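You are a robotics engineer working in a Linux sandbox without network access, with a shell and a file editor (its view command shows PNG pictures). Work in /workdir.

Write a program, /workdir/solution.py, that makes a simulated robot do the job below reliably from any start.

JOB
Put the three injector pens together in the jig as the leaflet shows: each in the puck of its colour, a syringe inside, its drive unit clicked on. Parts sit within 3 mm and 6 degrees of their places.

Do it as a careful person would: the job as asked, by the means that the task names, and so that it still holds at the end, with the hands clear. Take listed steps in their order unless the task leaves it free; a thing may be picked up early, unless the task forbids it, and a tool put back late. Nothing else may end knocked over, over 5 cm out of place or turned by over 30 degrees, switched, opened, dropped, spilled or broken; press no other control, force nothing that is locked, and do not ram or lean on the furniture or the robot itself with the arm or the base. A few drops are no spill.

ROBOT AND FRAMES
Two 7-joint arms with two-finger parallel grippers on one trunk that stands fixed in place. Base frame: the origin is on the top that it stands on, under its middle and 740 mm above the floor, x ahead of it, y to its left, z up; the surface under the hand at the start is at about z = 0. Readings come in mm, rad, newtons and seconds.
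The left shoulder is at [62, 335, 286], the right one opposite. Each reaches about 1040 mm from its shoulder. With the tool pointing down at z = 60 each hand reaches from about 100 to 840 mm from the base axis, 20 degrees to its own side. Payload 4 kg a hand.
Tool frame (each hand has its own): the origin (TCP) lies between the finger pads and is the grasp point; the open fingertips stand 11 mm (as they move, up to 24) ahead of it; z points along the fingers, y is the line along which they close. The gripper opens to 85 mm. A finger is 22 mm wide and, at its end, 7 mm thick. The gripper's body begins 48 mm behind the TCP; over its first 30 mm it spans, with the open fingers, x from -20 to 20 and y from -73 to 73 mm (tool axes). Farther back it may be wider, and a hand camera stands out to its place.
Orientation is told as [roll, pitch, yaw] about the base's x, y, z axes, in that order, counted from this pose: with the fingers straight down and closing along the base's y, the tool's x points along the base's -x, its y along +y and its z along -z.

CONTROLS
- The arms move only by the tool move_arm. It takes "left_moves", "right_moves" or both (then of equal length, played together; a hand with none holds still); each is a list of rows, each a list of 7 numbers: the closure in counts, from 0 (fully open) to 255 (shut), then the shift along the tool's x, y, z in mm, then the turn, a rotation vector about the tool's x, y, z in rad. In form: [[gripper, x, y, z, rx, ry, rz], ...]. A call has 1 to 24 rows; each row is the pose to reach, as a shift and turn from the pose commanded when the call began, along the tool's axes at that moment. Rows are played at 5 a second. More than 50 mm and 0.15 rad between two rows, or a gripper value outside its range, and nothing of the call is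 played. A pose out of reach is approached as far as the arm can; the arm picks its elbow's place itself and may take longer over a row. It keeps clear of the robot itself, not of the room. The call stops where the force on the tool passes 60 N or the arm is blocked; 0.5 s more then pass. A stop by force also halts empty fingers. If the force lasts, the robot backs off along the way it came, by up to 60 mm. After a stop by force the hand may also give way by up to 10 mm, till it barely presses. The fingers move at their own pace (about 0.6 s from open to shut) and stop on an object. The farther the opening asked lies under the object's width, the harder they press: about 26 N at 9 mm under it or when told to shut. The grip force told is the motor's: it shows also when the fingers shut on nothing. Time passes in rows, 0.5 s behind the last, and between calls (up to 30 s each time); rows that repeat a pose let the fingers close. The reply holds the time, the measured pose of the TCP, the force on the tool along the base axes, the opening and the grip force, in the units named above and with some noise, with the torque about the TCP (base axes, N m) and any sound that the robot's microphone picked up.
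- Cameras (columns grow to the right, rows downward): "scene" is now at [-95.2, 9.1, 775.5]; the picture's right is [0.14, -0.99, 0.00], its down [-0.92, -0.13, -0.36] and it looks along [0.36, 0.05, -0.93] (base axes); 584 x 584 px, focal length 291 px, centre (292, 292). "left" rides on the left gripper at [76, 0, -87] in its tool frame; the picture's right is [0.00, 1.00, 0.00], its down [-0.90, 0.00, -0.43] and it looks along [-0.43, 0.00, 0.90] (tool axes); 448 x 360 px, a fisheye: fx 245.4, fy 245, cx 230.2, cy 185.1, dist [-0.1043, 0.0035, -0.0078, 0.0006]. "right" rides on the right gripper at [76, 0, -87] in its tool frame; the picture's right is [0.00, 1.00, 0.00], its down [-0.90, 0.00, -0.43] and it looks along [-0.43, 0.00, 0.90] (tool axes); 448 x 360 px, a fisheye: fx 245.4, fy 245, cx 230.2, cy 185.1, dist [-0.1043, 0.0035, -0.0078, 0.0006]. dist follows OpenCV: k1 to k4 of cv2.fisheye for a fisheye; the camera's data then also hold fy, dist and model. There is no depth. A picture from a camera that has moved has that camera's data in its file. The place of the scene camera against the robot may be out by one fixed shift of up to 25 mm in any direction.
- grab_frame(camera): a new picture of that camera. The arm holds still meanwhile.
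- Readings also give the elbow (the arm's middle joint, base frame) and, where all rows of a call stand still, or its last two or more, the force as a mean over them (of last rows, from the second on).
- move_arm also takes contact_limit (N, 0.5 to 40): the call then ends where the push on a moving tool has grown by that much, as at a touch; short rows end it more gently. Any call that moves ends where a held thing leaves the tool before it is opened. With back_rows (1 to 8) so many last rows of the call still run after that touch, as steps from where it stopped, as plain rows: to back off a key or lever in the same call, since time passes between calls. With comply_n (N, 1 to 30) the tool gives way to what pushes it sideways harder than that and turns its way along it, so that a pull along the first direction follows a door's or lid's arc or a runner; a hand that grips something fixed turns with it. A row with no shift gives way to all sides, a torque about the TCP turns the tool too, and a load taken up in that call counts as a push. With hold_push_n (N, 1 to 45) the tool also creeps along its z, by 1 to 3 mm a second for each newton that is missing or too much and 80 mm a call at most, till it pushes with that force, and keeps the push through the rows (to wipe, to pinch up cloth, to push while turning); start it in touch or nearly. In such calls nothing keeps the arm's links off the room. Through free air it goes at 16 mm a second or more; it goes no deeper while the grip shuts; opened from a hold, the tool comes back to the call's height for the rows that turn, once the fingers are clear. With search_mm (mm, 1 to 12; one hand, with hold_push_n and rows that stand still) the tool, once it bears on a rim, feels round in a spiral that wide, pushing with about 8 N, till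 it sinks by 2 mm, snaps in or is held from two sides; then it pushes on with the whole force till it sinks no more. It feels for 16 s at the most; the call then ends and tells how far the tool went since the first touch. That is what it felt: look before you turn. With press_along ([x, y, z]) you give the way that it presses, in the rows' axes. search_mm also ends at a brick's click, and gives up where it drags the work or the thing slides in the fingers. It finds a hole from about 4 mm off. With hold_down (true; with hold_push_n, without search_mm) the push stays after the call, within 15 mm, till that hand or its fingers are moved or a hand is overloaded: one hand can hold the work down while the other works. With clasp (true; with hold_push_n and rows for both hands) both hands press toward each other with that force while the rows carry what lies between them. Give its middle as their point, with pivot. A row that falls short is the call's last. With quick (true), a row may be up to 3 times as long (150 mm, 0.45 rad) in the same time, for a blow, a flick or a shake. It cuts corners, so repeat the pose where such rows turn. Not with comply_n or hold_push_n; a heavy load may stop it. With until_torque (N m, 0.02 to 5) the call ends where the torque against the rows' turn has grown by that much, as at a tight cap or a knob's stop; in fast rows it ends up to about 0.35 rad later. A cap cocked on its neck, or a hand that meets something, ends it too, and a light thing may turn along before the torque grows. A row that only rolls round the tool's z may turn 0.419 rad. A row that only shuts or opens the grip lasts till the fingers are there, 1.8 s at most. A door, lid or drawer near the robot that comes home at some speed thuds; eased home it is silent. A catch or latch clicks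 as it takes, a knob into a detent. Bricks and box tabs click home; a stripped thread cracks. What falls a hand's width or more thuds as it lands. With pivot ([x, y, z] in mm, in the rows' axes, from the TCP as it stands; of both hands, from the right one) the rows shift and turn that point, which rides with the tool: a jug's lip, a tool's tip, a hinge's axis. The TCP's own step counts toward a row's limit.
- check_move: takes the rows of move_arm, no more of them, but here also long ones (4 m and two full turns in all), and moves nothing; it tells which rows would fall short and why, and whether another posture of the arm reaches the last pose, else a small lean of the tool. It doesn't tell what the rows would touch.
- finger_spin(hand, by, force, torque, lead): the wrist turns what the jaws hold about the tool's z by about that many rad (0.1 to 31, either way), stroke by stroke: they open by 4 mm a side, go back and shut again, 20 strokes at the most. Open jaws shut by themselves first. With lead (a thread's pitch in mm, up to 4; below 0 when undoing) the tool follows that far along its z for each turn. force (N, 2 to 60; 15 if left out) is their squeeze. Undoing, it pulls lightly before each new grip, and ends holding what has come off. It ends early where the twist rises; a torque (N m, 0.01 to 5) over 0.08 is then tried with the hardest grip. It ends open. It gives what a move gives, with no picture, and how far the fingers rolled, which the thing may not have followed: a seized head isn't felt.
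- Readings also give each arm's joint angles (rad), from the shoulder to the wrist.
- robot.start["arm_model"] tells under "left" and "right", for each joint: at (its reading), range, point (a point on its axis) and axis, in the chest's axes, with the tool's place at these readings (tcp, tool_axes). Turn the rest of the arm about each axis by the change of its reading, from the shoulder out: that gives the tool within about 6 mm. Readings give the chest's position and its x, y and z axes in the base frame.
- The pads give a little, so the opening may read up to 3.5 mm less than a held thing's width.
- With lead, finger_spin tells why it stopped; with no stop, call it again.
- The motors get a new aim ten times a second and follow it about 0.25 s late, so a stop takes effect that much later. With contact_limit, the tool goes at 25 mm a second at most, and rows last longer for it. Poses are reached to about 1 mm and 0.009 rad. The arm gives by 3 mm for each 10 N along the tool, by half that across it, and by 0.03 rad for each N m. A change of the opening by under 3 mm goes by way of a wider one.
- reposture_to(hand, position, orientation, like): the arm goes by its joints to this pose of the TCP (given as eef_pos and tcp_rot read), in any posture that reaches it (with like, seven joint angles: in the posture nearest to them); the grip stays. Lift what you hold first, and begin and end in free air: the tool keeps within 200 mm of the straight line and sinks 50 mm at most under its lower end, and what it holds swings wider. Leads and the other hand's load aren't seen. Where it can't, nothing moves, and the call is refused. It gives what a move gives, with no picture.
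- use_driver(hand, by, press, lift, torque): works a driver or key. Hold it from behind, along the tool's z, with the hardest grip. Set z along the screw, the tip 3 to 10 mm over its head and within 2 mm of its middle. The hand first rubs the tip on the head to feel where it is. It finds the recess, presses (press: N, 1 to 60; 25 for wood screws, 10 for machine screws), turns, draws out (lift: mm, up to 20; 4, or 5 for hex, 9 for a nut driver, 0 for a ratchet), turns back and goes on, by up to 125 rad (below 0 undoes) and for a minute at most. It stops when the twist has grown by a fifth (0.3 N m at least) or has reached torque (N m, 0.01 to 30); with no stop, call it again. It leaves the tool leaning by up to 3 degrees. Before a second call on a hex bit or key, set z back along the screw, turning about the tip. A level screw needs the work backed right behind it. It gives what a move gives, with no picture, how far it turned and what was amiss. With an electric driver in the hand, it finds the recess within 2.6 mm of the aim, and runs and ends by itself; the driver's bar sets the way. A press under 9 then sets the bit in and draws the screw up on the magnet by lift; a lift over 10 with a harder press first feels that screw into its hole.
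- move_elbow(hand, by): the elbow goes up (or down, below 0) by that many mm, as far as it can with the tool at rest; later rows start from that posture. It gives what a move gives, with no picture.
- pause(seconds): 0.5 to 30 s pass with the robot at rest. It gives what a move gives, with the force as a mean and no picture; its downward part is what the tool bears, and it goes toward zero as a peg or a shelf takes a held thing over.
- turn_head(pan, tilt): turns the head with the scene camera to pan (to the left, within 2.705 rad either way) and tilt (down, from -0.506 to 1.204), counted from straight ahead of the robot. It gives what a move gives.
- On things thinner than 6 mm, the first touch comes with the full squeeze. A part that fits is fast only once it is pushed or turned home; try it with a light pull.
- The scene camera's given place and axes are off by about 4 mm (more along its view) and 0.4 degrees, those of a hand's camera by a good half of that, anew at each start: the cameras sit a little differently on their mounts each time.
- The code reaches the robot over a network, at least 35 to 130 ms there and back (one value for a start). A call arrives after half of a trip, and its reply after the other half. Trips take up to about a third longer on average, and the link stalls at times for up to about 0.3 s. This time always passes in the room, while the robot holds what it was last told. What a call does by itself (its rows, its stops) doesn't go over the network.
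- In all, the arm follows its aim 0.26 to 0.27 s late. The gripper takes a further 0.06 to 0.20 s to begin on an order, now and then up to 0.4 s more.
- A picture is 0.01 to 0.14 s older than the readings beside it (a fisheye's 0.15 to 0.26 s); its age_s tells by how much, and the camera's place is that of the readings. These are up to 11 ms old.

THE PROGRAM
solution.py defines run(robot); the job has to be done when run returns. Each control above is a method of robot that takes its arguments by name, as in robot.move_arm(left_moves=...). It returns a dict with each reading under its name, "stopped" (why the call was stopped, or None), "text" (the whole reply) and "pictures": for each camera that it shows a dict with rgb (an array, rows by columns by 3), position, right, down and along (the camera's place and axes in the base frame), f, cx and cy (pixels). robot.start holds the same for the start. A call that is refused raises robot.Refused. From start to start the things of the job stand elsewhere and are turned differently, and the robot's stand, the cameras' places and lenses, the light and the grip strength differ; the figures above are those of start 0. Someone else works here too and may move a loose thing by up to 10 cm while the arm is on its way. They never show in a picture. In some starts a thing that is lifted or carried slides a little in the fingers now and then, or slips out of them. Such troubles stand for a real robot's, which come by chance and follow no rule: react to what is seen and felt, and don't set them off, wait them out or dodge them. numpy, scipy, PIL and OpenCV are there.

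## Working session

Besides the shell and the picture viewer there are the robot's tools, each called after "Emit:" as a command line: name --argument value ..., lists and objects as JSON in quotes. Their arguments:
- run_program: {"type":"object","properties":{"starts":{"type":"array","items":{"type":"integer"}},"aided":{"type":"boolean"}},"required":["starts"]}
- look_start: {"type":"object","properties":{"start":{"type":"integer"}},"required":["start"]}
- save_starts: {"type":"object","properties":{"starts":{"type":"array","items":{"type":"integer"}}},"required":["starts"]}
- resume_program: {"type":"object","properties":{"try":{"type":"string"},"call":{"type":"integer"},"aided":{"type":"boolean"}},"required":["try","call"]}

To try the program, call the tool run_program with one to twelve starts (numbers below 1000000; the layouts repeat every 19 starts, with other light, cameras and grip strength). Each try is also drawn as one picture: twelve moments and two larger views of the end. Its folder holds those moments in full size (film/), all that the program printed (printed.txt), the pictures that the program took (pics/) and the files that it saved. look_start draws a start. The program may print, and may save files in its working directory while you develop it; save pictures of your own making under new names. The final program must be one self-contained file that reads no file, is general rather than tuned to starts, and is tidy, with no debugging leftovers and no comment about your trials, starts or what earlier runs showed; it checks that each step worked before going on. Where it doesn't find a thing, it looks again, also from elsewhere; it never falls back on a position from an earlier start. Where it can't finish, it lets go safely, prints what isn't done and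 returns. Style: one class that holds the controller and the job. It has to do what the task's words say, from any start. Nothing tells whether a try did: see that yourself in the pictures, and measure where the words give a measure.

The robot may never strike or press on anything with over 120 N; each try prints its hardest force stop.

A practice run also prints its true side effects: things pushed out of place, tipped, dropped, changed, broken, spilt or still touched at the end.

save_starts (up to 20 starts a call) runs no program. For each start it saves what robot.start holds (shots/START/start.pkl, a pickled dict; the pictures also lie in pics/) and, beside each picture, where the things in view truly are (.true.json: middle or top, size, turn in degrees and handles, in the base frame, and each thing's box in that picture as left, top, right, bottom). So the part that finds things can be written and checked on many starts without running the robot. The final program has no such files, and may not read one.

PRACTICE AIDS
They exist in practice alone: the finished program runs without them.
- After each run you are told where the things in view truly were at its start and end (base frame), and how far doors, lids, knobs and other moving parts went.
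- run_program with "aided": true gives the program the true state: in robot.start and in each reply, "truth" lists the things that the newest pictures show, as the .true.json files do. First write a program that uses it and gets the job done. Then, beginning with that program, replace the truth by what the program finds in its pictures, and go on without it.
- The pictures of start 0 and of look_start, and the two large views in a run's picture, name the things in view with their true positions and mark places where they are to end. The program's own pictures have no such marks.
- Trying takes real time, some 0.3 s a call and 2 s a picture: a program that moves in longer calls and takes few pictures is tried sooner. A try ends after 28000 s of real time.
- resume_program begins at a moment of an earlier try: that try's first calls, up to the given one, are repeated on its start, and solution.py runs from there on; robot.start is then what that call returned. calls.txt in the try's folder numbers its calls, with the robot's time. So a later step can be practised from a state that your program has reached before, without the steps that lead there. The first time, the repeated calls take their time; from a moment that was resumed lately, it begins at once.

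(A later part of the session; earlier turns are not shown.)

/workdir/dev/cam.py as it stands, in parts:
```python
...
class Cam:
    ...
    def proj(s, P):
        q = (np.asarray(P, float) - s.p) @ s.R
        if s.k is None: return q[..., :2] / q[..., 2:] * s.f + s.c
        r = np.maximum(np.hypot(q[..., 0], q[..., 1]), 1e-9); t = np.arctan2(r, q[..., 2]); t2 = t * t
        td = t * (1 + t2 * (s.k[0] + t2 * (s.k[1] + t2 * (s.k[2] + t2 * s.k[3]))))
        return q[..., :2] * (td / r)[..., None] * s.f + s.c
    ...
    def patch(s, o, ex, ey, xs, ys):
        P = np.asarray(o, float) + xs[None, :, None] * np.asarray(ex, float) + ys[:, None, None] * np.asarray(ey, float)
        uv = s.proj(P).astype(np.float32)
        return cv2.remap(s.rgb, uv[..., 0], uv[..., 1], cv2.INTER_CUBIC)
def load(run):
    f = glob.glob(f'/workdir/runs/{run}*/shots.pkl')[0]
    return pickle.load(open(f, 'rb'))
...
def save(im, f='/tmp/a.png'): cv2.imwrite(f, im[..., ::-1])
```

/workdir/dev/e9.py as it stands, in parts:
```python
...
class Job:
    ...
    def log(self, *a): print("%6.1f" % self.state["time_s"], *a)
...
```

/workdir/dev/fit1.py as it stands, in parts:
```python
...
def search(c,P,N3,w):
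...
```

Emit:
run_program --starts '[7]' --aided true

```text
start 7: the program ran to its end; ended at 378 s after 288 calls; force stops 0; side effects: none; picture: runs/016_start7/film.png
truly, at the start (base frame, mm): orange pen shell middle [284.0, 234.0, 57.0], turned 112.0 degrees; filled pen syringe middle [322.0, 326.0, 52.0], turned 112.0 degrees; teal pen shell middle [219.0, 208.0, 57.0], turned 112.0 degrees; filled pen syringe middle [257.0, 299.0, 52.0], turned 112.0 degrees; purple pen shell middle [348.0, 261.0, 57.0], turned 112.0 degrees; filled pen syringe middle [192.0, 272.0, 52.0], turned 112.0 degrees; orange drive unit middle [426.0, -234.0, 49.0], turned 175.0 degrees; teal drive unit middle [497.0, 150.0, 37.0], turned 24.0 degrees; purple drive unit middle [317.0, -115.0, 16.0], turned -152.0 degrees; shell board middle [270.0, 267.0, 24.0], turned -68.0 degrees; drive unit board middle [376.0, -196.0, 12.0], turned -96.0 degrees; leaflet middle [626.0, 64.0, 133.0], turned -90.0 degrees
truly, at the end (base frame, mm): orange pen shell middle [284.0, 234.0, 57.0], turned 112.0 degrees; filled pen syringe middle [322.0, 326.0, 52.0], turned 112.0 degrees; teal pen shell middle [219.0, 208.0, 57.0], turned 112.0 degrees; filled pen syringe middle [257.0, 299.0, 52.0], turned 112.0 degrees; purple pen shell middle [348.0, 261.0, 57.0], turned 112.0 degrees; filled pen syringe middle [192.0, 272.0, 52.0], turned 112.0 degrees; orange drive unit middle [426.0, -234.0, 49.0], turned 175.0 degrees; teal drive unit middle [497.0, 150.0, 37.0], turned 24.0 degrees; purple drive unit middle [317.0, -115.0, 16.0], turned -152.0 degrees; shell board middle [270.0, 267.0, 24.0], turned -68.0 degrees; drive unit board middle [376.0, -196.0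, 12.0], turned -96.0 degrees; test vial middle [340.0, 853.0, 39.0], turned 90.0 degrees; leaflet middle [626.0, 64.0, 133.0], turned -90.0 degrees; test vial middle [405.0, 853.0, 39.0], turned 90.0 degrees; test vial middle [340.0, 915.0, 39.0], turned 90.0 degrees; test vial middle [470.0, 853.0, 39.0], turned 90.0 degrees
   5.9 ready left [-0.745, 0.042, -0.136, 1.581, 0.005, 1.517, 1.51] [-0.61  0.04  0.    1.59  0.    1.52  1.51]
  10.7 ready right [-0.426, 0.033, 0.204, 1.59, -0.01, 1.517, 1.532] [-0.61  0.04  0.    1.59 -0.    1.52  1.51]
1 3 down mean [-0.06 -0.01 -0.12 -0.07 -0.05] sd [0.73 0.68 0.79 0.78 0.71] up [ 0.14 -0.03  0.12  0.16  0.02] [0.49 0.69 0.61 0.4  0.76] 2.0
0 3 down mean [ 0.3   0.25 -0.12  0.43  0.29] sd [0.78 0.44 0.51 0.78 0.44] up [0.68 0.25 0.25 0.81 0.34] [0.67 0.78 0.52 0.66 0.8 ] 2.2
0.3 3 down mean [-0.1   0.38 -0.47 -0.18  0.35] sd [0.62 0.62 0.66 0.68 0.64] up [-0.38  0.02  0.39 -0.39  0.02] [0.45 0.51 0.54 0.47 0.53] 1.6
0.3 1 down mean [ 0.02 -0.13 -0.45 -0.02 -0.16] sd [0.57 0.46 0.57 0.56 0.46] up [0.04 0.02 0.22 0.12 0.01] [0.47 0.47 0.51 0.48 0.48] 1.2
0.3 9 down mean [ 0.06  0.2  -0.08  0.    0.21] sd [0.63 0.54 0.47 0.6  0.57] up [-0.11 -0.11  0.03 -0.08 -0.06] [0.62 0.72 0.61 0.61 0.75] 1.8
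1 3 down mean [-0.19 -0.31 -0.62 -0.26 -0.46] sd [0.66 0.59 0.71 0.66 0.67] up [0.15 0.26 0.54 0.22 0.38] [0.92 0.59 0.74 0.97 0.61] 1.9
0 3 down mean [ 0.31 -0.1   0.47  0.3   0.  ] sd [0.68 0.48 0.53 0.67 0.46] up [ 0.4  -0.05  0.78  0.41  0.13] [0.51 0.57 0.62 0.49 0.56] 1.8
0.3 3 down mean [ 0.02 -0.1  -0.32  0.02 -0.14] sd [0.65 0.56 0.58 0.66 0.65] up [0.   0.17 0.21 0.05 0.18] [0.62 0.59 0.39 0.62 0.58] 1.7
0.3 1 down mean [-0.05 -0.02 -0.19 -0.08 -0.02] sd [0.34 0.6  0.85 0.32 0.65] up [-0.04  0.23  0.35 -0.07  0.23] [0.62 0.64 0.53 0.64 0.69] 1.8
0.3 9 down mean [ 0.11 -0.15 -0.01  0.08 -0.17] sd [0.53 0.6  0.86 0.54 0.7 ] up [-0.07 -0.03  0.16 -0.07  0.06] [0.66 0.63 0.64 0.66 0.6 ] 1.7
```

```bash
cd /workdir/dev; python - <<'E'
from cam import *
S=load('015_start7')
print([(i,s['tag'][:14]) for i,s in enumerate(S)][:22],[(i,s['tag'][:14]) for i,s in enumerate(S)][-26:])
idx=[0,1,2,3,4,5,7,8,9,15,16,17]
out=[S[k]['pictures'][S[k]['hand']]['rgb'] for k in idx]
save(np.vstack([np.hstack(out[i:i+4]) for i in range(0,12,4)]))
E
```

```text
[(0, 'survey'), (1, 'survey'), (2, 'survey'), (3, 'calib'), (4, 'calib'), (5, 'calib'), (6, 'calib'), (7, 'survey'), (8, 'survey'), (9, 'survey'), (10, 'calib'), (11, 'calib'), (12, 'calib'), (13, 'calib'), (14, 'around purple '), (15, 'around purple '), (16, 'around purple '), (17, 'high orange pe'), (18, 'hover orange p'), (19, 'at orange pen '), (20, 'shut orange pe'), (21, 'lifted orange ')] [(54, 'high filled pe'), (55, 'hover filled p'), (56, 'at filled pen '), (57, 'shut filled pe'), (58, 'lifted filled '), (59, 'over filled pe'), (60, 'searched fille'), (61, 'placed filled '), (62, 'high orange dr'), (63, 'hover orange d'), (64, 'at orange driv'), (65, 'shut orange dr'), (66, 'lifted orange '), (67, 'over orange dr'),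 (68, 'placed orange '), (69, 'high teal driv'), (70, 'hover teal dri'), (71, 'at teal drive '), (72, 'shut teal driv'), (73, 'lifted teal dr'), (74, 'over teal driv'), (75, 'placed teal dr'), (76, 'around purple '), (77, 'around purple '), (78, 'around purple '), (79, 'end')]
```

View /tmp/a.png

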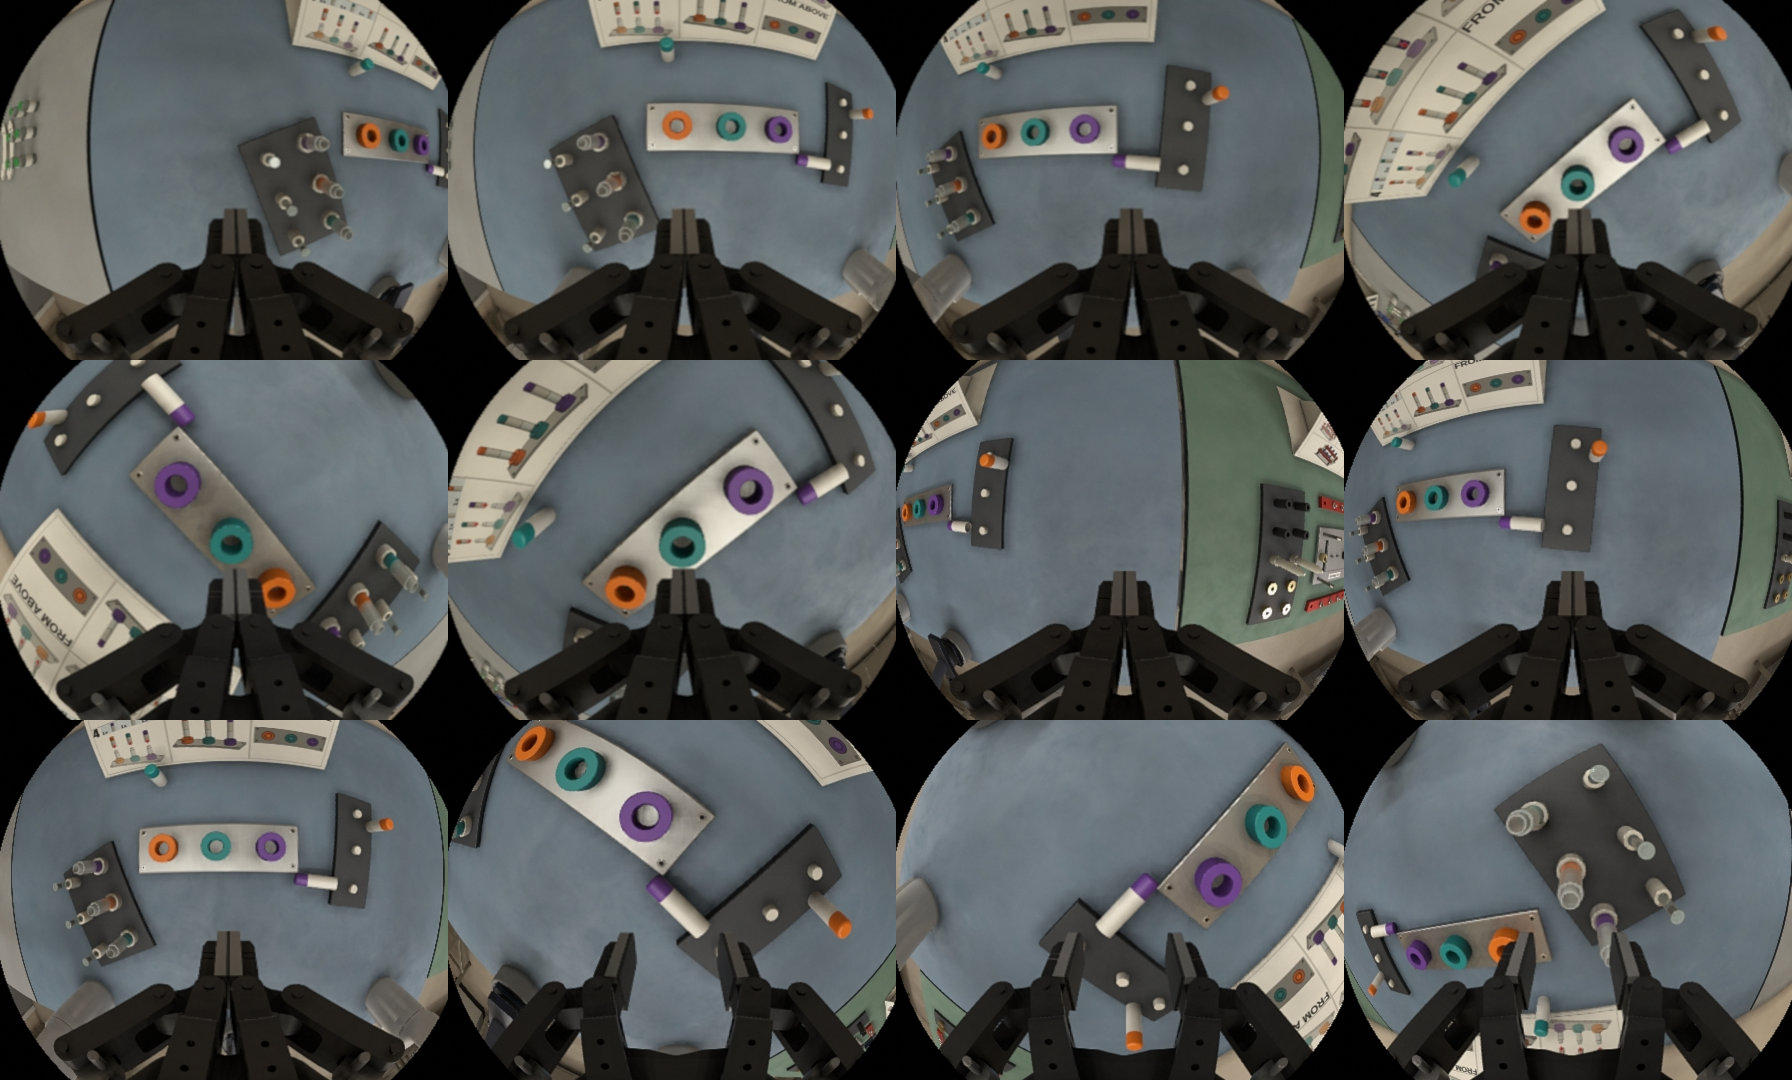

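```bash
cd /workdir/dev; cat > crop.py <<'E'
from cam import *
def crop(s, P, half=70, n=280, txt=''):
    c=Cam(s['pictures'][s['hand']]); P=np.array(P,float); z=(P-c.p)/np.linalg.norm(P-c.p)
    ex=np.cross(z,[0,0,1.]); ex/=np.linalg.norm(ex); ey=np.cross(z,ex); g=np.linspace(-half,half,n)
    im=c.patch(P,ex,ey,g,g).copy(); cv2.putText(im,txt+' d%d e%d'%(np.linalg.norm(P-c.p),np.degrees(np.arccos(-z[2]))),(3,12),0,.4,(255,255,0)); return im
def sheet(out,cols):
    out=list(out)
    while len(out)%cols: out.append(out[0]*0)
    save(np.vstack([np.hstack(out[i:i+cols]) for i in range(0,len(out),cols)]))
E
python - <<'E'
from crop import *
S=load('015_start7'); out=[]
for k in (0,2,9,17,18,19): out.append(crop(S[k],[284,234,57],txt=str(k)))
for k in (1,54,55,56): out.append(crop(S[k],[192,272,52],txt=str(k)))
for k in (59,65): 
    t=[t for t in S[k]['truth'] if t['centre'][2]>100 and 'syr' in t['name']]
    out.append(crop(S[k],t[0]['centre'] if t else [370,135,62],txt=str(k)))
for k in (61,62,68,69,75,76,77,78):
    if any(t['centre'][2]==6 and 'syr' in t['name'] for t in S[k]['truth']): out.append(crop(S[k],[486,0,6],txt=str(k)))
out=out[:18]
S=load('011'); n=0
for k,s in enumerate(S):
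    t=[t for t in s['truth'] if 'shell' in t['name'] and t.get('tilt',0)>60]
    if t and s['hand']!='scene' and n<6 and k%3==0: out.append(crop(s,t[0]['centre'],txt=str(k))); n+=1
sheet(out,6)
E
```

```text
(no output)
```

View /tmp/a.png

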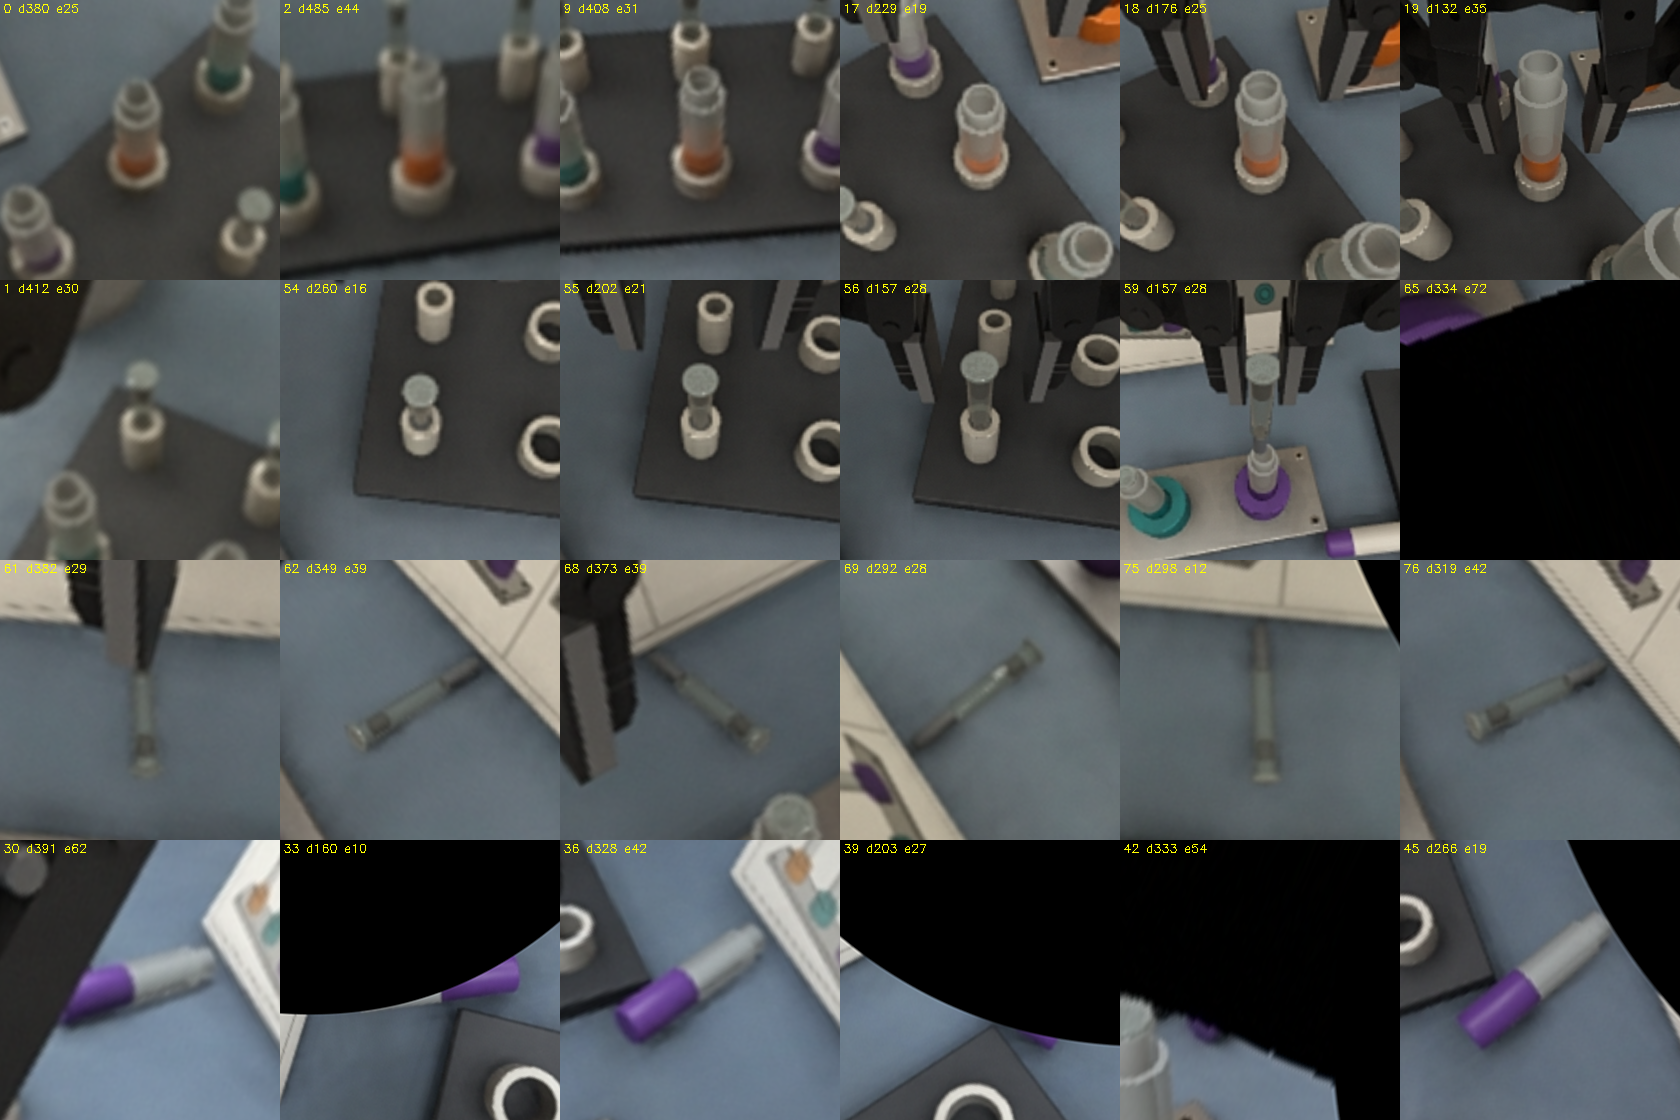

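```bash
mkdir -p /workdir/src; cd /workdir/src; cat > p0_head.py <<'E'
"""Assemble three injector pens in their jig with a two-armed robot.

Lengths are in mm and angles in rad, in the base frame unless said otherwise. Every part is a
body of revolution; its pose is its foot (the end that is down in the finished pen) and its axis.
"""
from types import SimpleNamespace as Record

import cv2
import numpy as np
from scipy.optimize import least_squares
from scipy.spatial.transform import Rotation

UP = np.array([0.0, 0.0, 1.0])
DOWN = np.diag([-1.0, 1.0, -1.0])  # the tool's axes with the fingers straight down

# The robot.
SIDE = {"left": 1, "right": -1}
SHOULDER = {hand: np.array([60.0, 330.0 * side, 286.0]) for hand, side in SIDE.items()}
UPPER_ARM, FOREARM, WRIST = 420.8, 314.3, 309.5
LENS, GAZE = np.array([76.0, 0.0, -87.0]), np.array([-0.43, 0.0, 0.9])  # tool frame

# The things of the job.
COLOURS = ("orange", "teal", "purple")
LENGTH = {"puck": 24.0, "shell": 90.0, "syringe": 80.0, "drive": 74.0}
RADIUS = {"puck": 22.5, "shell": 10.5, "syringe": 7.5, "drive": 10.5}
BAND = {"puck": (0.0, 24.0), "shell": (0.0, 37.0), "drive": (54.0, 74.0)}  # the coloured stretch
PLATE, BOARD = 10.0, 12.0  # tops of the jig's plate and of the two boards
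SEAT = {"shell": 10.0, "syringe": 22.0, "drive": 88.0}  # heights of the feet in a finished pen
NECK_TOP, NECK_RADIUS, BORE_RADIUS = 100.0, 8.3, 8.7

# Looks, against the bare table: log brightness, log red/green, log blue/green.
LOOK = {"orange": (0.0, 0.6, -0.7), "teal": (-0.3, -0.55, -0.09), "purple": (-0.4, 0.42, 0.43),
        "white": (0.25, 0.12, -0.13), "frosted": (0.05, 0.08, -0.1), "glass": (-0.05, 0.05, -0.12),
        "rubber": (-0.4, 0.12, -0.13)}
# Outlines: sides are (from, to, radius, material); rims are (height, radius, which way the end
# faces, whether its far half can show, material).
SIDES = {"puck": [],
         "shell": [(0, 37, 10.5, "colour"), (37, 78, 10.5, "frosted"), (78, 90, 8.3, "frosted")],
         "syringe": [(0, 24, 4.0, "rubber"), (24, 62, 5.4, "glass"), (62, 72, 4.5, "rubber")],
         "drive": [(0, 54, 10.5, "white"), (54, 74, 10.5, "colour")]}
RIMS = {"puck": [(24, 22.5, 1, True, "colour"), (24, 11.65, 1, True, None)],
        "shell": [(0, 10.5, -1, True, "colour"), (37, 10.5, 1, False, "colour"),
                  (78, 10.5, 1, False, None), (90, 8.3, 1, True, None)],
        "syringe": [(0, 4.0, -1, True, "rubber"), (24, 4.0, 1, False, "rubber"),
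                    (62, 4.5, -1, False, "rubber"), (72, 4.5, 1, False, "rubber"),
                    (79.5, 7.5, 1, True, "frosted")],
        "drive": [(0, 10.5, -1, True, "white"), (54, 10.5, -1, False, "colour"),
                  (74, 10.5, 1, True, "colour")]}


def norm(v):
    return np.linalg.norm(v, axis=-1)


def unit(v):
    return v / np.maximum(norm(v), 1e-9)[..., None]


def turn(vector):
    return Rotation.from_rotvec(vector).as_matrix()


def rotvec(matrix):
    return Rotation.from_matrix(matrix).as_rotvec()


def swing(a, b):
    """The shortest turn that takes direction a to direction b."""
    normal = np.cross(a, b)
    return unit(normal) * np.arctan2(norm(normal), a @ b)


def level(angle):
    """The level direction of that bearing."""
    return np.stack([np.cos(angle), np.sin(angle), np.zeros_like(angle)], -1)


def tool(yaw, pitch=0.0):
    """The tool's axes: fingers down, pitched about the closing line, then yawed."""
    return Rotation.from_euler("ZY", np.stack(np.broadcast_arrays(yaw, pitch), -1)).as_matrix() @ DOWN


def fingertip(gap):
    """How far the fingertips stand ahead of the TCP at this opening."""
    return 11 + 0.92 * (np.sqrt(57.15 ** 2 - (gap / 2 - 4.6) ** 2) - 42.8)


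def hand_spheres(gap):
    """The hand, its camera and the wrist as spheres (x, y, z, radius) in the tool frame."""
    h, tip = gap / 2, fingertip(gap)
    half = [(x, h + 3.5, tip - z, 4) for x in (-7, 0, 7) for z in (4, 12, 20, 28, 36)]
    half += [(x, y, tip, 0) for x in (-11, 11) for y in (h, h + 7)]
    half += [(x, h + 9, tip - z, 6) for x in (-4, 4) for z in (22, 34)]
    for t in np.linspace(0, 1, 4):
        half += [(x, h + 8 + t * (4.7 - h), tip - 45 + t * (-32 - tip), 7) for x in (-13, 13)]
        half += [(x, h + 25 + t * (37 - h), tip - 49 + t * (-31 - tip), 7) for x in (-7, 7)]
    half += [(0, h + 16, tip - 46, 9), (0, 18, -68, 20), (0, 48, -80, 14), (62, 22, -165, 26)]
    middle = [(0, 0, -68, 20), (0, 0, -110, 40), (76, 0, -97, 24), (48, 0, -118, 18)]
    middle += [(0, 0, z, 48) for z in (-160, -210, -260, -310)]
    return np.vstack([half, np.array(half) * (1, -1, 1, 1), middle])


def outline(kind):
    """Points on a part's outline, in axes whose x points at the camera and whose z is the part's.

    Each has a tangent (with the material on its left), a material, and the end that must face
    the camera for the point to show (0 if it always shows).
    """
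    rows = []
    for low, high, radius, material in SIDES[kind]:
        for height in np.linspace(low + 2, high - 2, int((high - low) / 5) + 1):
            rows += [((0, side * radius, height), (0, 0, side), 0, material) for side in (1, -1)]
    for height, radius, end, whole, material in RIMS[kind]:
        count = 4 * int(np.ceil(radius / 2.2))
        for angle in 2 * np.pi * (np.arange(count) + 0.5) / count:
            x, y, near = np.cos(angle), np.sin(angle), np.cos(angle) > 0
            way = -end if near else end
            if near or whole:
                rows.append(((radius * x, radius * y, height), (-way * y, way * x, 0), 0 if near else end, material))
    points, tangents, ends, materials = zip(*rows)
    return Record(points=np.float32(points), tangents=np.float32(tangents), ends=np.array(ends),
                  materials=materials)


OUTLINE = {kind: outline(kind) for kind in LENGTH}
E
cat > /workdir/dev/v0.py <<'E'
from crop import *
exec(open('/workdir/src/p0_head.py').read())
for run in ('015_start7','015_start3','015_start1'):
    S=load(run); o=[]
    for s in S[:60:4]:
        if s['hand']=='scene': continue
        c=Cam(s['pictures'][s['hand']]); G=np.stack(np.meshgrid(np.arange(100,480,8.),np.arange(-560,560,8.),[0.]),-1).reshape(-1,3)
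        uv=c.proj(G); ok=(uv[:,1]>0)&(uv[:,1]<200)&(np.hypot(*(uv-c.c).T)<200)&((G-c.p)@c.R[:,2]>0); uv=uv[ok].astype(int)
        o.append(f"{s['hand'][0]}{s['tag'][:2]}{np.median(c.rgb[uv[:,1],uv[:,0]],0).astype(int)}{int(c.rgb[330:350,150:300].mean())}")
    print(run,*o)
S=load('015_start7'); out=[]
for k in (0,15,19,20,57,65):
    s=S[k]; h=s['hand']; pic=s['pictures'][h]; c=Cam(pic); im=pic['rgb'].copy(); im=(255*(im/255.)**.6).astype(np.uint8)
    p=np.array(s[h+'_eef_pos']); R=Rot.from_euler('xyz',s[h+'_tcp_rot']).as_matrix()@DOWN
    H=hand_spheres(s[h+'_finger_gap']); H=H[H[:,2]>-90]; P=p+H[:,:3]@R.T
    for uv,r in zip(c.proj(P),H[:,3]*245/norm(P-c.p)): cv2.circle(im,tuple(map(int,uv)),int(r),(255,255,0))
    cv2.circle(im,(230,185),218,(255,0,0)); out.append(im)
sheet(out,3); print({k:v for k,v in pic.items() if k!='rgb'})
E
cd ../dev; python v0.py
```

```text
015_start7 lsu[ 93 102 105]27 lca[105 115 120]35 rsu[ 97 106 112]28 rca[ 88  98 102]24 rar[109 119 126]24 rsh[83 89 92]20 rpl[ 96 104 109]28 rsh[ 96 106 113]24 lhi[ 91  99 101]23 lli[86 95 97]25 lhi[ 93 103 106]22 lli[ 89  98 101]23 lho[ 90 100 103]19 lov[103 111 114]30 rat[ 90 100 107]23
015_start3 lsu[126 145 160]35 lca[134 155 171]39 rsu[141 157 168]34 rca[147 163 173]33 rat[158 173 187]26 rpl[148 164 176]25 rsh[140 155 167]25 rhi[135 152 163]23 rli[142 160 172]26 rhi[139 157 167]25 rli[116 130 139]21 lhi[120 140 154]29 lli[118 137 150]34 lho[125 145 159]29 lov[134 156 171]40
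015_start1 lsu[110 131 150]27 lca[108 129 148]33 rsu[126 143 160]30 rca[124 142 157]29 rat[128 141 157]27 rpl[156 178 199]39 lsh[ 96 109 129]26 lhi[114 136 156]28 lli[101 120 139]26 rhi[118 136 153]26 rli[117 135 152]29 lhi[105 123 141]26 lli[ 99 117 136]27 lhi[110 132 152]29 lli[ 97 116 134]30
{'position': array([ 368.1, -183.9,  164.4]), 'right': array([ 0.6467,  0.7627, -0.0031]), 'down': array([ 0.6885, -0.5821,  0.4326]), 'along': array([ 0.3281, -0.282 , -0.9016]), 'f': 245.4, 'cx': 230.2, 'cy': 185.1, 'fy': 245.0, 'dist': array([-0.1043,  0.0035, -0.0078,  0.0006]), 'model': 'fisheye', 'age_s': 0.227}
```

View /tmp/a.png

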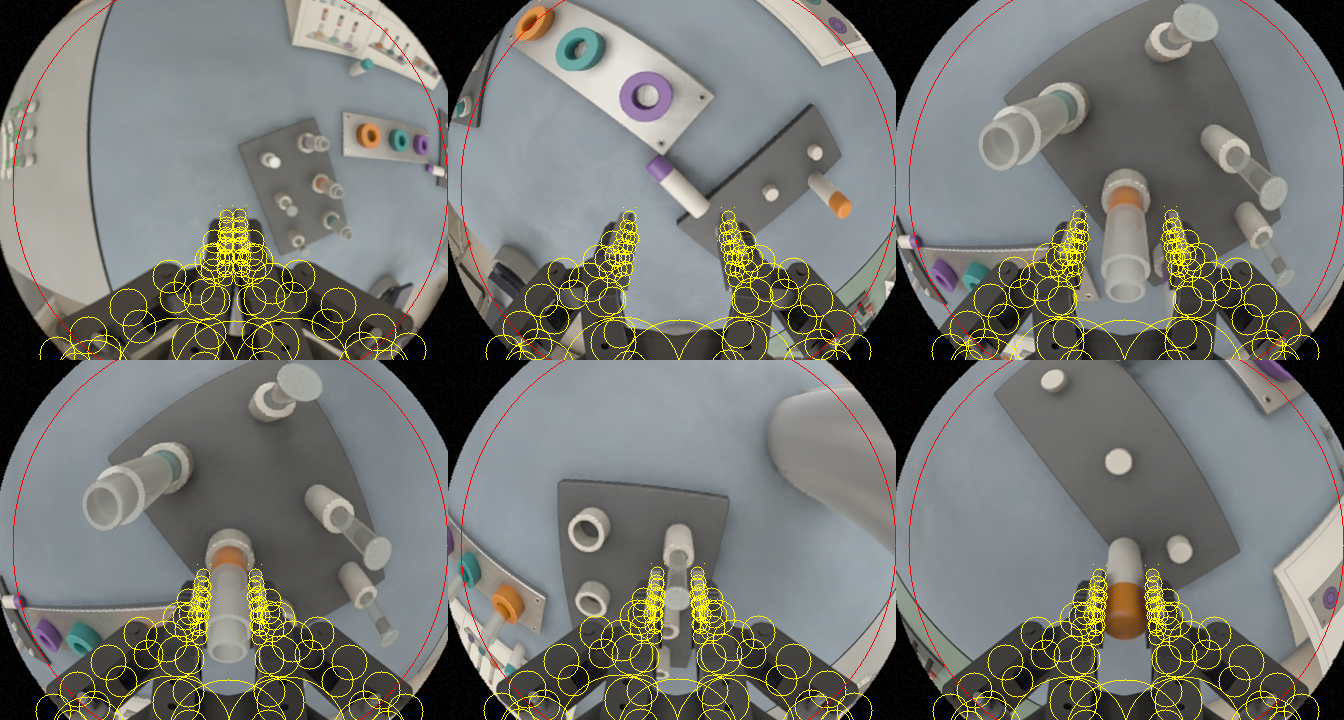

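```bash
cd /workdir/src; cat > p1_camera.py <<'E'


def project(view, points):
    """Pixels of these points in a hand camera's fisheye picture."""
    q = (np.float32(points) - np.float32(view.place)) @ np.float32(view.axes)
    spread = np.hypot(q[..., 0], q[..., 1]) + 1e-6
    angle = np.minimum(np.arctan2(spread, q[..., 2]), 1.35)
    bent = angle * np.polyval(view.lens, angle * angle)
    return q[..., :2] * (bent / spread)[..., None] * view.focal + view.centre


def sample(image, pixels):
    return cv2.remap(image, np.float32(pixels), None, cv2.INTER_LINEAR)


def tones(rgb):
    """Log brightness and the two log colour ratios of table-relative colours."""
    r, g, b = np.moveaxis(np.log(rgb[..., :3] + 0.07), -1, 0)
    return np.stack([(r + g + b) / 3 - 0.07, r - g, b - g], -1)


def likeness(tone, look):
    """How well tones fit a look, from 0 to 1."""
    return np.exp(-0.5 * (((tone - look[..., 0, :]) / look[..., 1, :]) ** 2).sum(-1))


def floor_grid(x_range, y_range, step):
    return np.stack(np.meshgrid(np.arange(*x_range, step), np.arange(*y_range, step), [0.0]), -1)[:, :, 0]


TABLE = floor_grid((20, 680), (-590, 590), 2.5)
E
cat > p4_vision.py <<'E'

    # ------------------------------------------------------------------ seeing

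    def develop(self, hand, picture):
        """Turn a picture into a view: colours relative to the table, and where the hand hides it."""
        axes = np.array([picture[name] for name in ("right", "down", "along")], float).T
        view = Record(hand=hand, told=(np.array(picture["position"], float), turn(rotvec(axes))),
                      focal=np.float32([picture["f"], picture["fy"]]),
                      centre=np.float32([picture["cx"], picture["cy"]]),
                      lens=np.float32([*picture["dist"][::-1], 1]))
        self.aim(view, np.zeros(6))
        rgb = cv2.GaussianBlur(np.float32(picture["rgb"]), (0, 0), 0.6)
        rows, columns = rgb.shape[:2]
        free = cv2.circle(np.zeros((rows, columns), np.float32), (columns // 2, rows // 2), 216, 1, -1)
        place, axes = self.pose(hand)
        spheres = hand_spheres(self.state[hand + "_finger_gap"])
        spheres = spheres[spheres[:, 2] > -90]
        centres = place + spheres[:, :3] @ axes.T
        sizes = spheres[:, 3] * view.focal[0] / norm(centres - view.place)
        for (u, v), size in zip(project(view, centres), sizes):
            cv2.circle(free, (int(u), int(v)), int(1.3 * size + 3), 0, -1)
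        ground = sample(np.dstack([cv2.blur(rgb, (5, 5)), free]), project(view, TABLE[::3, ::3])).reshape(-1, 4)
        ground = ground[ground[:, 3] > 0.99, :3]
        if len(ground) < 50:
            ground = rgb[free > 0]
        by_blueness = ground[np.argsort((ground[:, 2] + 8) / (ground[:, 0] + 8))]
        table = np.median(by_blueness[len(ground) // 2:], axis=0)
        view.image = np.dstack([rgb / np.maximum(table, 10), free])
        self.aim(view, self.mount[hand])
        return view

    @staticmethod
    def aim(view, mount):
        """Correct a view's camera pose by a shift and a turn along its own axes."""
        place, axes = view.told
        view.place, view.axes = place + axes @ mount[:3], axes @ turn(mount[3:])

    @staticmethod
    def score(part, feet, axes, views, reach=2.5):
        """How well the views show the part at each of these poses.

        The pictures are probed at `reach` mm either side of the outline. An edge there counts,
        and so does the right material on its inner side.
        """
        model = OUTLINE[part.kind]
        looks = np.float32([LOOK[part.colour if name == "colour" else name] for name in model.materials])
        heights = model.points[:, 2]
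        total, weight = np.zeros(len(feet)), np.full(len(feet), 4.0)
        for view in views:
            toward = view.place - feet
            above = (toward * axes).sum(-1, keepdims=True)
            facing = unit(toward - above * axes)
            frame = np.float32(np.stack([facing, np.cross(axes, facing), axes], 1))
            points = np.float32(feet)[:, None] + model.points @ frame
            pixels = project(view, points)
            along = project(view, points + model.tangents @ frame) - pixels
            scale = np.float32(view.focal[0] / norm(toward - axes * LENGTH[part.kind] / 2))[:, None]
            length = np.hypot(along[..., 0], along[..., 1]) + 1e-6
            across = along[..., ::-1] * np.float32([-1, 1]) * (np.maximum(reach * scale, 1.1) / length)[..., None]
            inner, outer = sample(view.image, pixels - across), sample(view.image, pixels + across)
            shown = (inner[..., 3] + outer[..., 3] > 1.99) & (model.ends * (above - heights) >= 0)
            shown = shown * (heights >= part.sunk) * np.minimum(length / scale, 1)
            step = norm(inner[..., :3] - outer[..., :3])
            fit = likeness(tones(inner), looks) - 0.6 * likeness(tones(outer), looks)
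            total += (shown * (0.5 * step / (step + 0.35) + 0.7 * fit)).sum(1)
            weight += shown.sum(1)
        return total / weight

    def refine(self, part, views, freedom, stiffness=0.0, rounds=10):
        """A copy of the part at the best pose nearby, found by a shrinking random search.

        Each row of `freedom` is one way in which it may differ: a shift of the foot and of the top.
        """
        ends = np.concatenate([part.foot, part.foot + part.axis * LENGTH[part.kind]])

        def poses(steps):
            foot, top = np.split(ends + steps @ freedom, 2, axis=-1)
            axis = unit(top - foot)
            return (foot + top - axis * LENGTH[part.kind]) / 2, axis

        mean, cover = np.zeros(len(freedom)), np.eye(len(freedom))
        for reach in np.geomspace(min(np.abs(freedom).max(), 0.4 * RADIUS[part.kind], 4.0), 0.4, rounds):
            steps = self.random.multivariate_normal(mean, cover, 30 * len(freedom))
            scores = self.score(part, *poses(steps), views, reach) - stiffness * (steps ** 2).sum(1)
            best = steps[np.argsort(-scores)[:len(steps) // 6]]
            cover = 0.25 * cover + 0.75 * (best - mean).T @ (best - mean) / len(best)
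            mean = best.mean(0)
        foot, axis = poses(mean[None])
        return Record(**{**vars(part), "foot": foot[0], "axis": axis[0],
                         "score": self.score(part, foot, axis, views, 1.8)[0]})
E
python - <<'E'
s=open('p0_head.py').read()
a=s.index("# Looks, against"); b=s.index("# Outlines:")
s=s[:a]+'''# Looks against the bare table (log brightness, log red/green, log blue/green) and their spreads.
LOOK = {"orange": ((0.0, 0.6, -0.7), (0.8, 0.3, 0.3)),
        "teal": ((-0.3, -0.55, -0.09), (0.8, 0.24, 0.16)),
        "purple": ((-0.3, 0.42, 0.43), (0.8, 0.2, 0.22)),
        "white": ((0.25, 0.14, -0.17), (0.3, 0.08, 0.08)),
        "frosted": ((0.1, 0.1, -0.12), (0.25, 0.07, 0.07)),
        "glass": ((-0.05, 0.08, -0.14), (0.25, 0.07, 0.07)),
        "rubber": ((-0.35, 0.12, -0.15), (0.2, 0.08, 0.08)),
        None: ((9.0, 0.0, 0.0), (1.0, 1.0, 1.0))}
'''+s[b:]
open('p0_head.py','w').write(s)
E
cat > /workdir/dev/vt.py <<'E'
from crop import *
import time, os
np.set_printoptions(precision=2,suppress=True,linewidth=170)
src=lambda n: open('/workdir/src/'+n).read() if os.path.exists('/workdir/src/'+n) else ''
exec(src('p0_head.py')+src('p1_camera.py')+'''
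class J:
    def __init__(self):
        self.mount={h:np.zeros(6) for h in SIDE}; self.random=np.random.default_rng(0); self.pucks={}; self.parts=[]; self.views=[]
    def pose(self, hand):
        return np.array(self.state[hand + "_eef_pos"], float), Rot.from_euler("xyz", self.state[hand + "_tcp_rot"]).as_matrix() @ DOWN
'''+src('p4_vision.py')+src('p5_find.py'))
def mk(j,s):
    j.state=s; v=j.develop(s['hand'],s['pictures'][s['hand']]); v.s=s; v.tag=s['tag']; return v
def draw(v,part,half=60,n=240,txt=''):
    P=part.foot+part.axis*LENGTH[part.kind]/2; z=unit(P-v.place); ex=unit(np.cross(z,UP)); ey=np.cross(z,ex); g=np.linspace(-half,half,n)
    im=sample(v.image,project(v,P+g[None,:,None]*ex+g[:,None,None]*ey)); im=np.uint8(np.clip(im[...,:3]*(110,125,140)*(.6+.4*im[...,3:]),0,255)).copy()
    m=OUTLINE[part.kind]; t=v.place-part.foot; ab=t@part.axis; f=unit(t-ab*part.axis); Q=part.foot+m.points@np.array([f,np.cross(part.axis,f),part.axis])
    Q=Q[(m.ends*(ab-m.points[:,2])>=0)&(m.points[:,2]>=part.sunk)]; d=Q-v.place; Q=v.place+d*(norm(P-v.place)/(d@z))[:,None]-P
    for x,y in zip(Q@ex,Q@ey):
        x,y=int(round((x+half)/2/half*(n-1))),int(round((y+half)/2/half*(n-1)))
        if 0<=x<n-1 and 0<=y<n-1: im[y:y+2,x:x+2]=(255,255,0)
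    cv2.putText(im,txt,(3,12),0,.4,(255,255,0)); return im
E
cat > p5_find.py <<'E'

    def colour_map(self, colour, height, views, known=()):
        """How much the views agree that this colour is at this height, over the table."""
        votes, count = np.zeros(TABLE.shape[:2], np.float32), 0.6
        for view in views:
            free = view.image[..., 3].copy()
            for part in known:
                ring = RADIUS[part.kind] * level(np.arange(12) * np.pi / 6) @ turn(swing(UP, part.axis)).T
                band = [part.foot + part.axis * along + ring * 1.1 for along in BAND[part.kind]]
                cv2.fillConvexPoly(free, cv2.convexHull(np.int32(project(view, np.vstack(band)).round())), 0)
            match = likeness(tones(view.image), np.float32(LOOK[colour])) * free
            seen = sample(np.dstack([match, free]), project(view, TABLE + UP * height))
            votes, count = votes + seen[..., 0], count + seen[..., 1]
        return votes / count

    def find_pucks(self, views):
        """Rough places of the pucks: the largest ring of each colour at the height of their tops."""
        spread = np.hypot(*np.mgrid[-12:13, -12:13]) * 2.5
        ring = np.float32((spread > 12) & (spread < 22.5))
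        for colour in COLOURS:
            votes = cv2.filter2D(self.colour_map(colour, PLATE + LENGTH["puck"], views), -1, ring / ring.sum())
            foot = TABLE.reshape(-1, 3)[votes.argmax()] + UP * PLATE
            puck = Record(kind="puck", colour=colour, foot=foot, axis=UP, sunk=0)
            self.pucks[colour] = self.refine(puck, views, 3 * SLIDING, rounds=6)
        return all(puck.score > 0.25 for puck in self.pucks.values())

    def calibrate(self, views):
        """Fit the pucks' places, and how each hand camera truly sits, to these views of the jig."""
        top, sightings = UP * LENGTH["puck"], []
        for view in views:
            for index, puck in enumerate(self.pucks.values()):
                rim = puck.foot + top + 26 * level(np.arange(12) * np.pi / 6)
                if sample(view.image, project(view, rim[None]))[..., 3].mean() > 0.8:
                    seen = self.refine(puck, [view], 2.5 * SLIDING)
                    if seen.score > 0.25:
                        sightings.append((view, index, project(view, seen.foot + top)))

        def misfit(x):
            mounts, feet = dict(zip(SIDE, x[:12].reshape(2, 6))), np.c_[x[12:].reshape(3, 2), [PLATE] * 3]
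            for view in views:
                self.aim(view, mounts[view.hand])
            errors = [project(view, feet[index] + top) - pixel for view, index, pixel in sightings]
            return np.concatenate([*errors, 0.2 * (x[:12] / np.tile(np.repeat([2.0, 0.004], 3), 2))])

        start = np.concatenate([np.zeros(12), *(puck.foot[:2] for puck in self.pucks.values())])
        steps = np.r_[np.tile(np.repeat([0.2, 0.001], 3), 2), [0.2] * 6]
        fit = least_squares(misfit, start, lambda x: np.stack([(misfit(x + d) - misfit(x - d)) / (2 * d.sum()) for d in np.diag(steps)], 1),
                            loss="soft_l1", f_scale=0.3, x_scale=steps)
        self.mount = dict(zip(SIDE, fit.x[:12].reshape(2, 6)))
        for view in views:
            self.aim(view, self.mount[view.hand])
        for puck, place in zip(self.pucks.values(), fit.x[12:].reshape(3, 2)):
            puck.foot = np.array([*place, PLATE])
        return fit
E
cat >> p1_camera.py <<'E'
SLIDING = np.array([[1.0, 0, 0, 1, 0, 0], [0, 1, 0, 0, 1, 0]])  # the freedom of a thing that stands
E
cat > /workdir/dev/v1.py <<'E'
from vt import *
M={}
for run in ('015_start1','015_start2','015_start3','015_start4','015_start5','015_start7'):
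    S=load(run); j=J(); t=time.time(); V=[mk(j,s) for s in S[:14]]; t1=time.time()
    j.find_pucks([v for v in V if v.tag=='survey']); t2=time.time(); sc=[round(p.score,2) for p in j.pucks.values()]
    f=j.calibrate(V); print(run,sc,np.round([t1-t,t2-t1,time.time()-t2],1),len(f.fun),np.median(abs(f.fun)).round(2),abs(f.fun).max().round(2),f.x[12:],*[np.r_[m[:3],m[3:]*57.3] for m in j.mount.values()])
    M[run]=(j.mount,j.pucks)
pickle.dump(M,open('mounts.pkl','wb'))
sheet([draw(v,p,40) for v in V[2:8] for p in j.pucks.values()],6)
E
cd ../dev; python v1.py
```

```text
015_start1 [np.float64(0.42), np.float64(0.41), np.float64(0.38)] [0.2 0.9 1.4] 80 0.23 1.77 [ 370.78   35.14  371.07  -50.28  370.77 -135.77] [ 0.72  1.61  0.89 -0.09 -0.15  0.07] [-1.2   1.43 -3.26  0.26  0.01 -0.02]
015_start2 [np.float64(0.44), np.float64(0.41), np.float64(0.42)] [0.3 0.8 1.4] 80 0.17 1.24 [ 319.43  -14.81  319.35 -100.13  319.41 -185.01] [-0.9   2.94 -1.98 -0.09  0.25  0.09] [-0.19 -2.11  3.94 -0.34  0.14 -0.18]
015_start3 [np.float64(0.38), np.float64(0.4), np.float64(0.4)] [0.2 0.8 1.7] 82 0.22 1.61 [321.    84.65 321.23  -0.79 320.77 -85.82] [ 0.32 -0.02  0.14 -0.17 -0.28 -0.12] [ 0.46 -0.53 -0.65 -0.14  0.12 -0.03]
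015_start4 [np.float64(0.44), np.float64(0.4), np.float64(0.4)] [0.2 0.7 1.4] 86 0.2 1.64 [319.55  86.09 319.2    0.25 319.39 -85.07] [ 2.91  0.42  1.09 -0.29  0.15 -0.33] [-1.04 -0.65 -0.08 -0.45  0.22  0.16]
015_start5 [np.float64(0.44), np.float64(0.42), np.float64(0.45)] [0.2 0.8 1.3] 72 0.18 1.44 [219.24  85.58 219.39   0.13 219.52 -84.94] [ 1.    3.53 -2.21 -0.11  0.18 -0.13] [ 1.88 -0.84 -1.51 -0.08  0.23  0.14]
015_start7 [np.float64(0.43), np.float64(0.41), np.float64(0.41)] [0.2 0.8 2. ] 82 0.22 1.26 [370.34 135.77 370.43  50.71 370.35 -33.96] [-1.86  0.98  3.19  0.07  0.09  0.07] [ 1.14 -0.42  2.63  0.13  0.11 -0.17]
```

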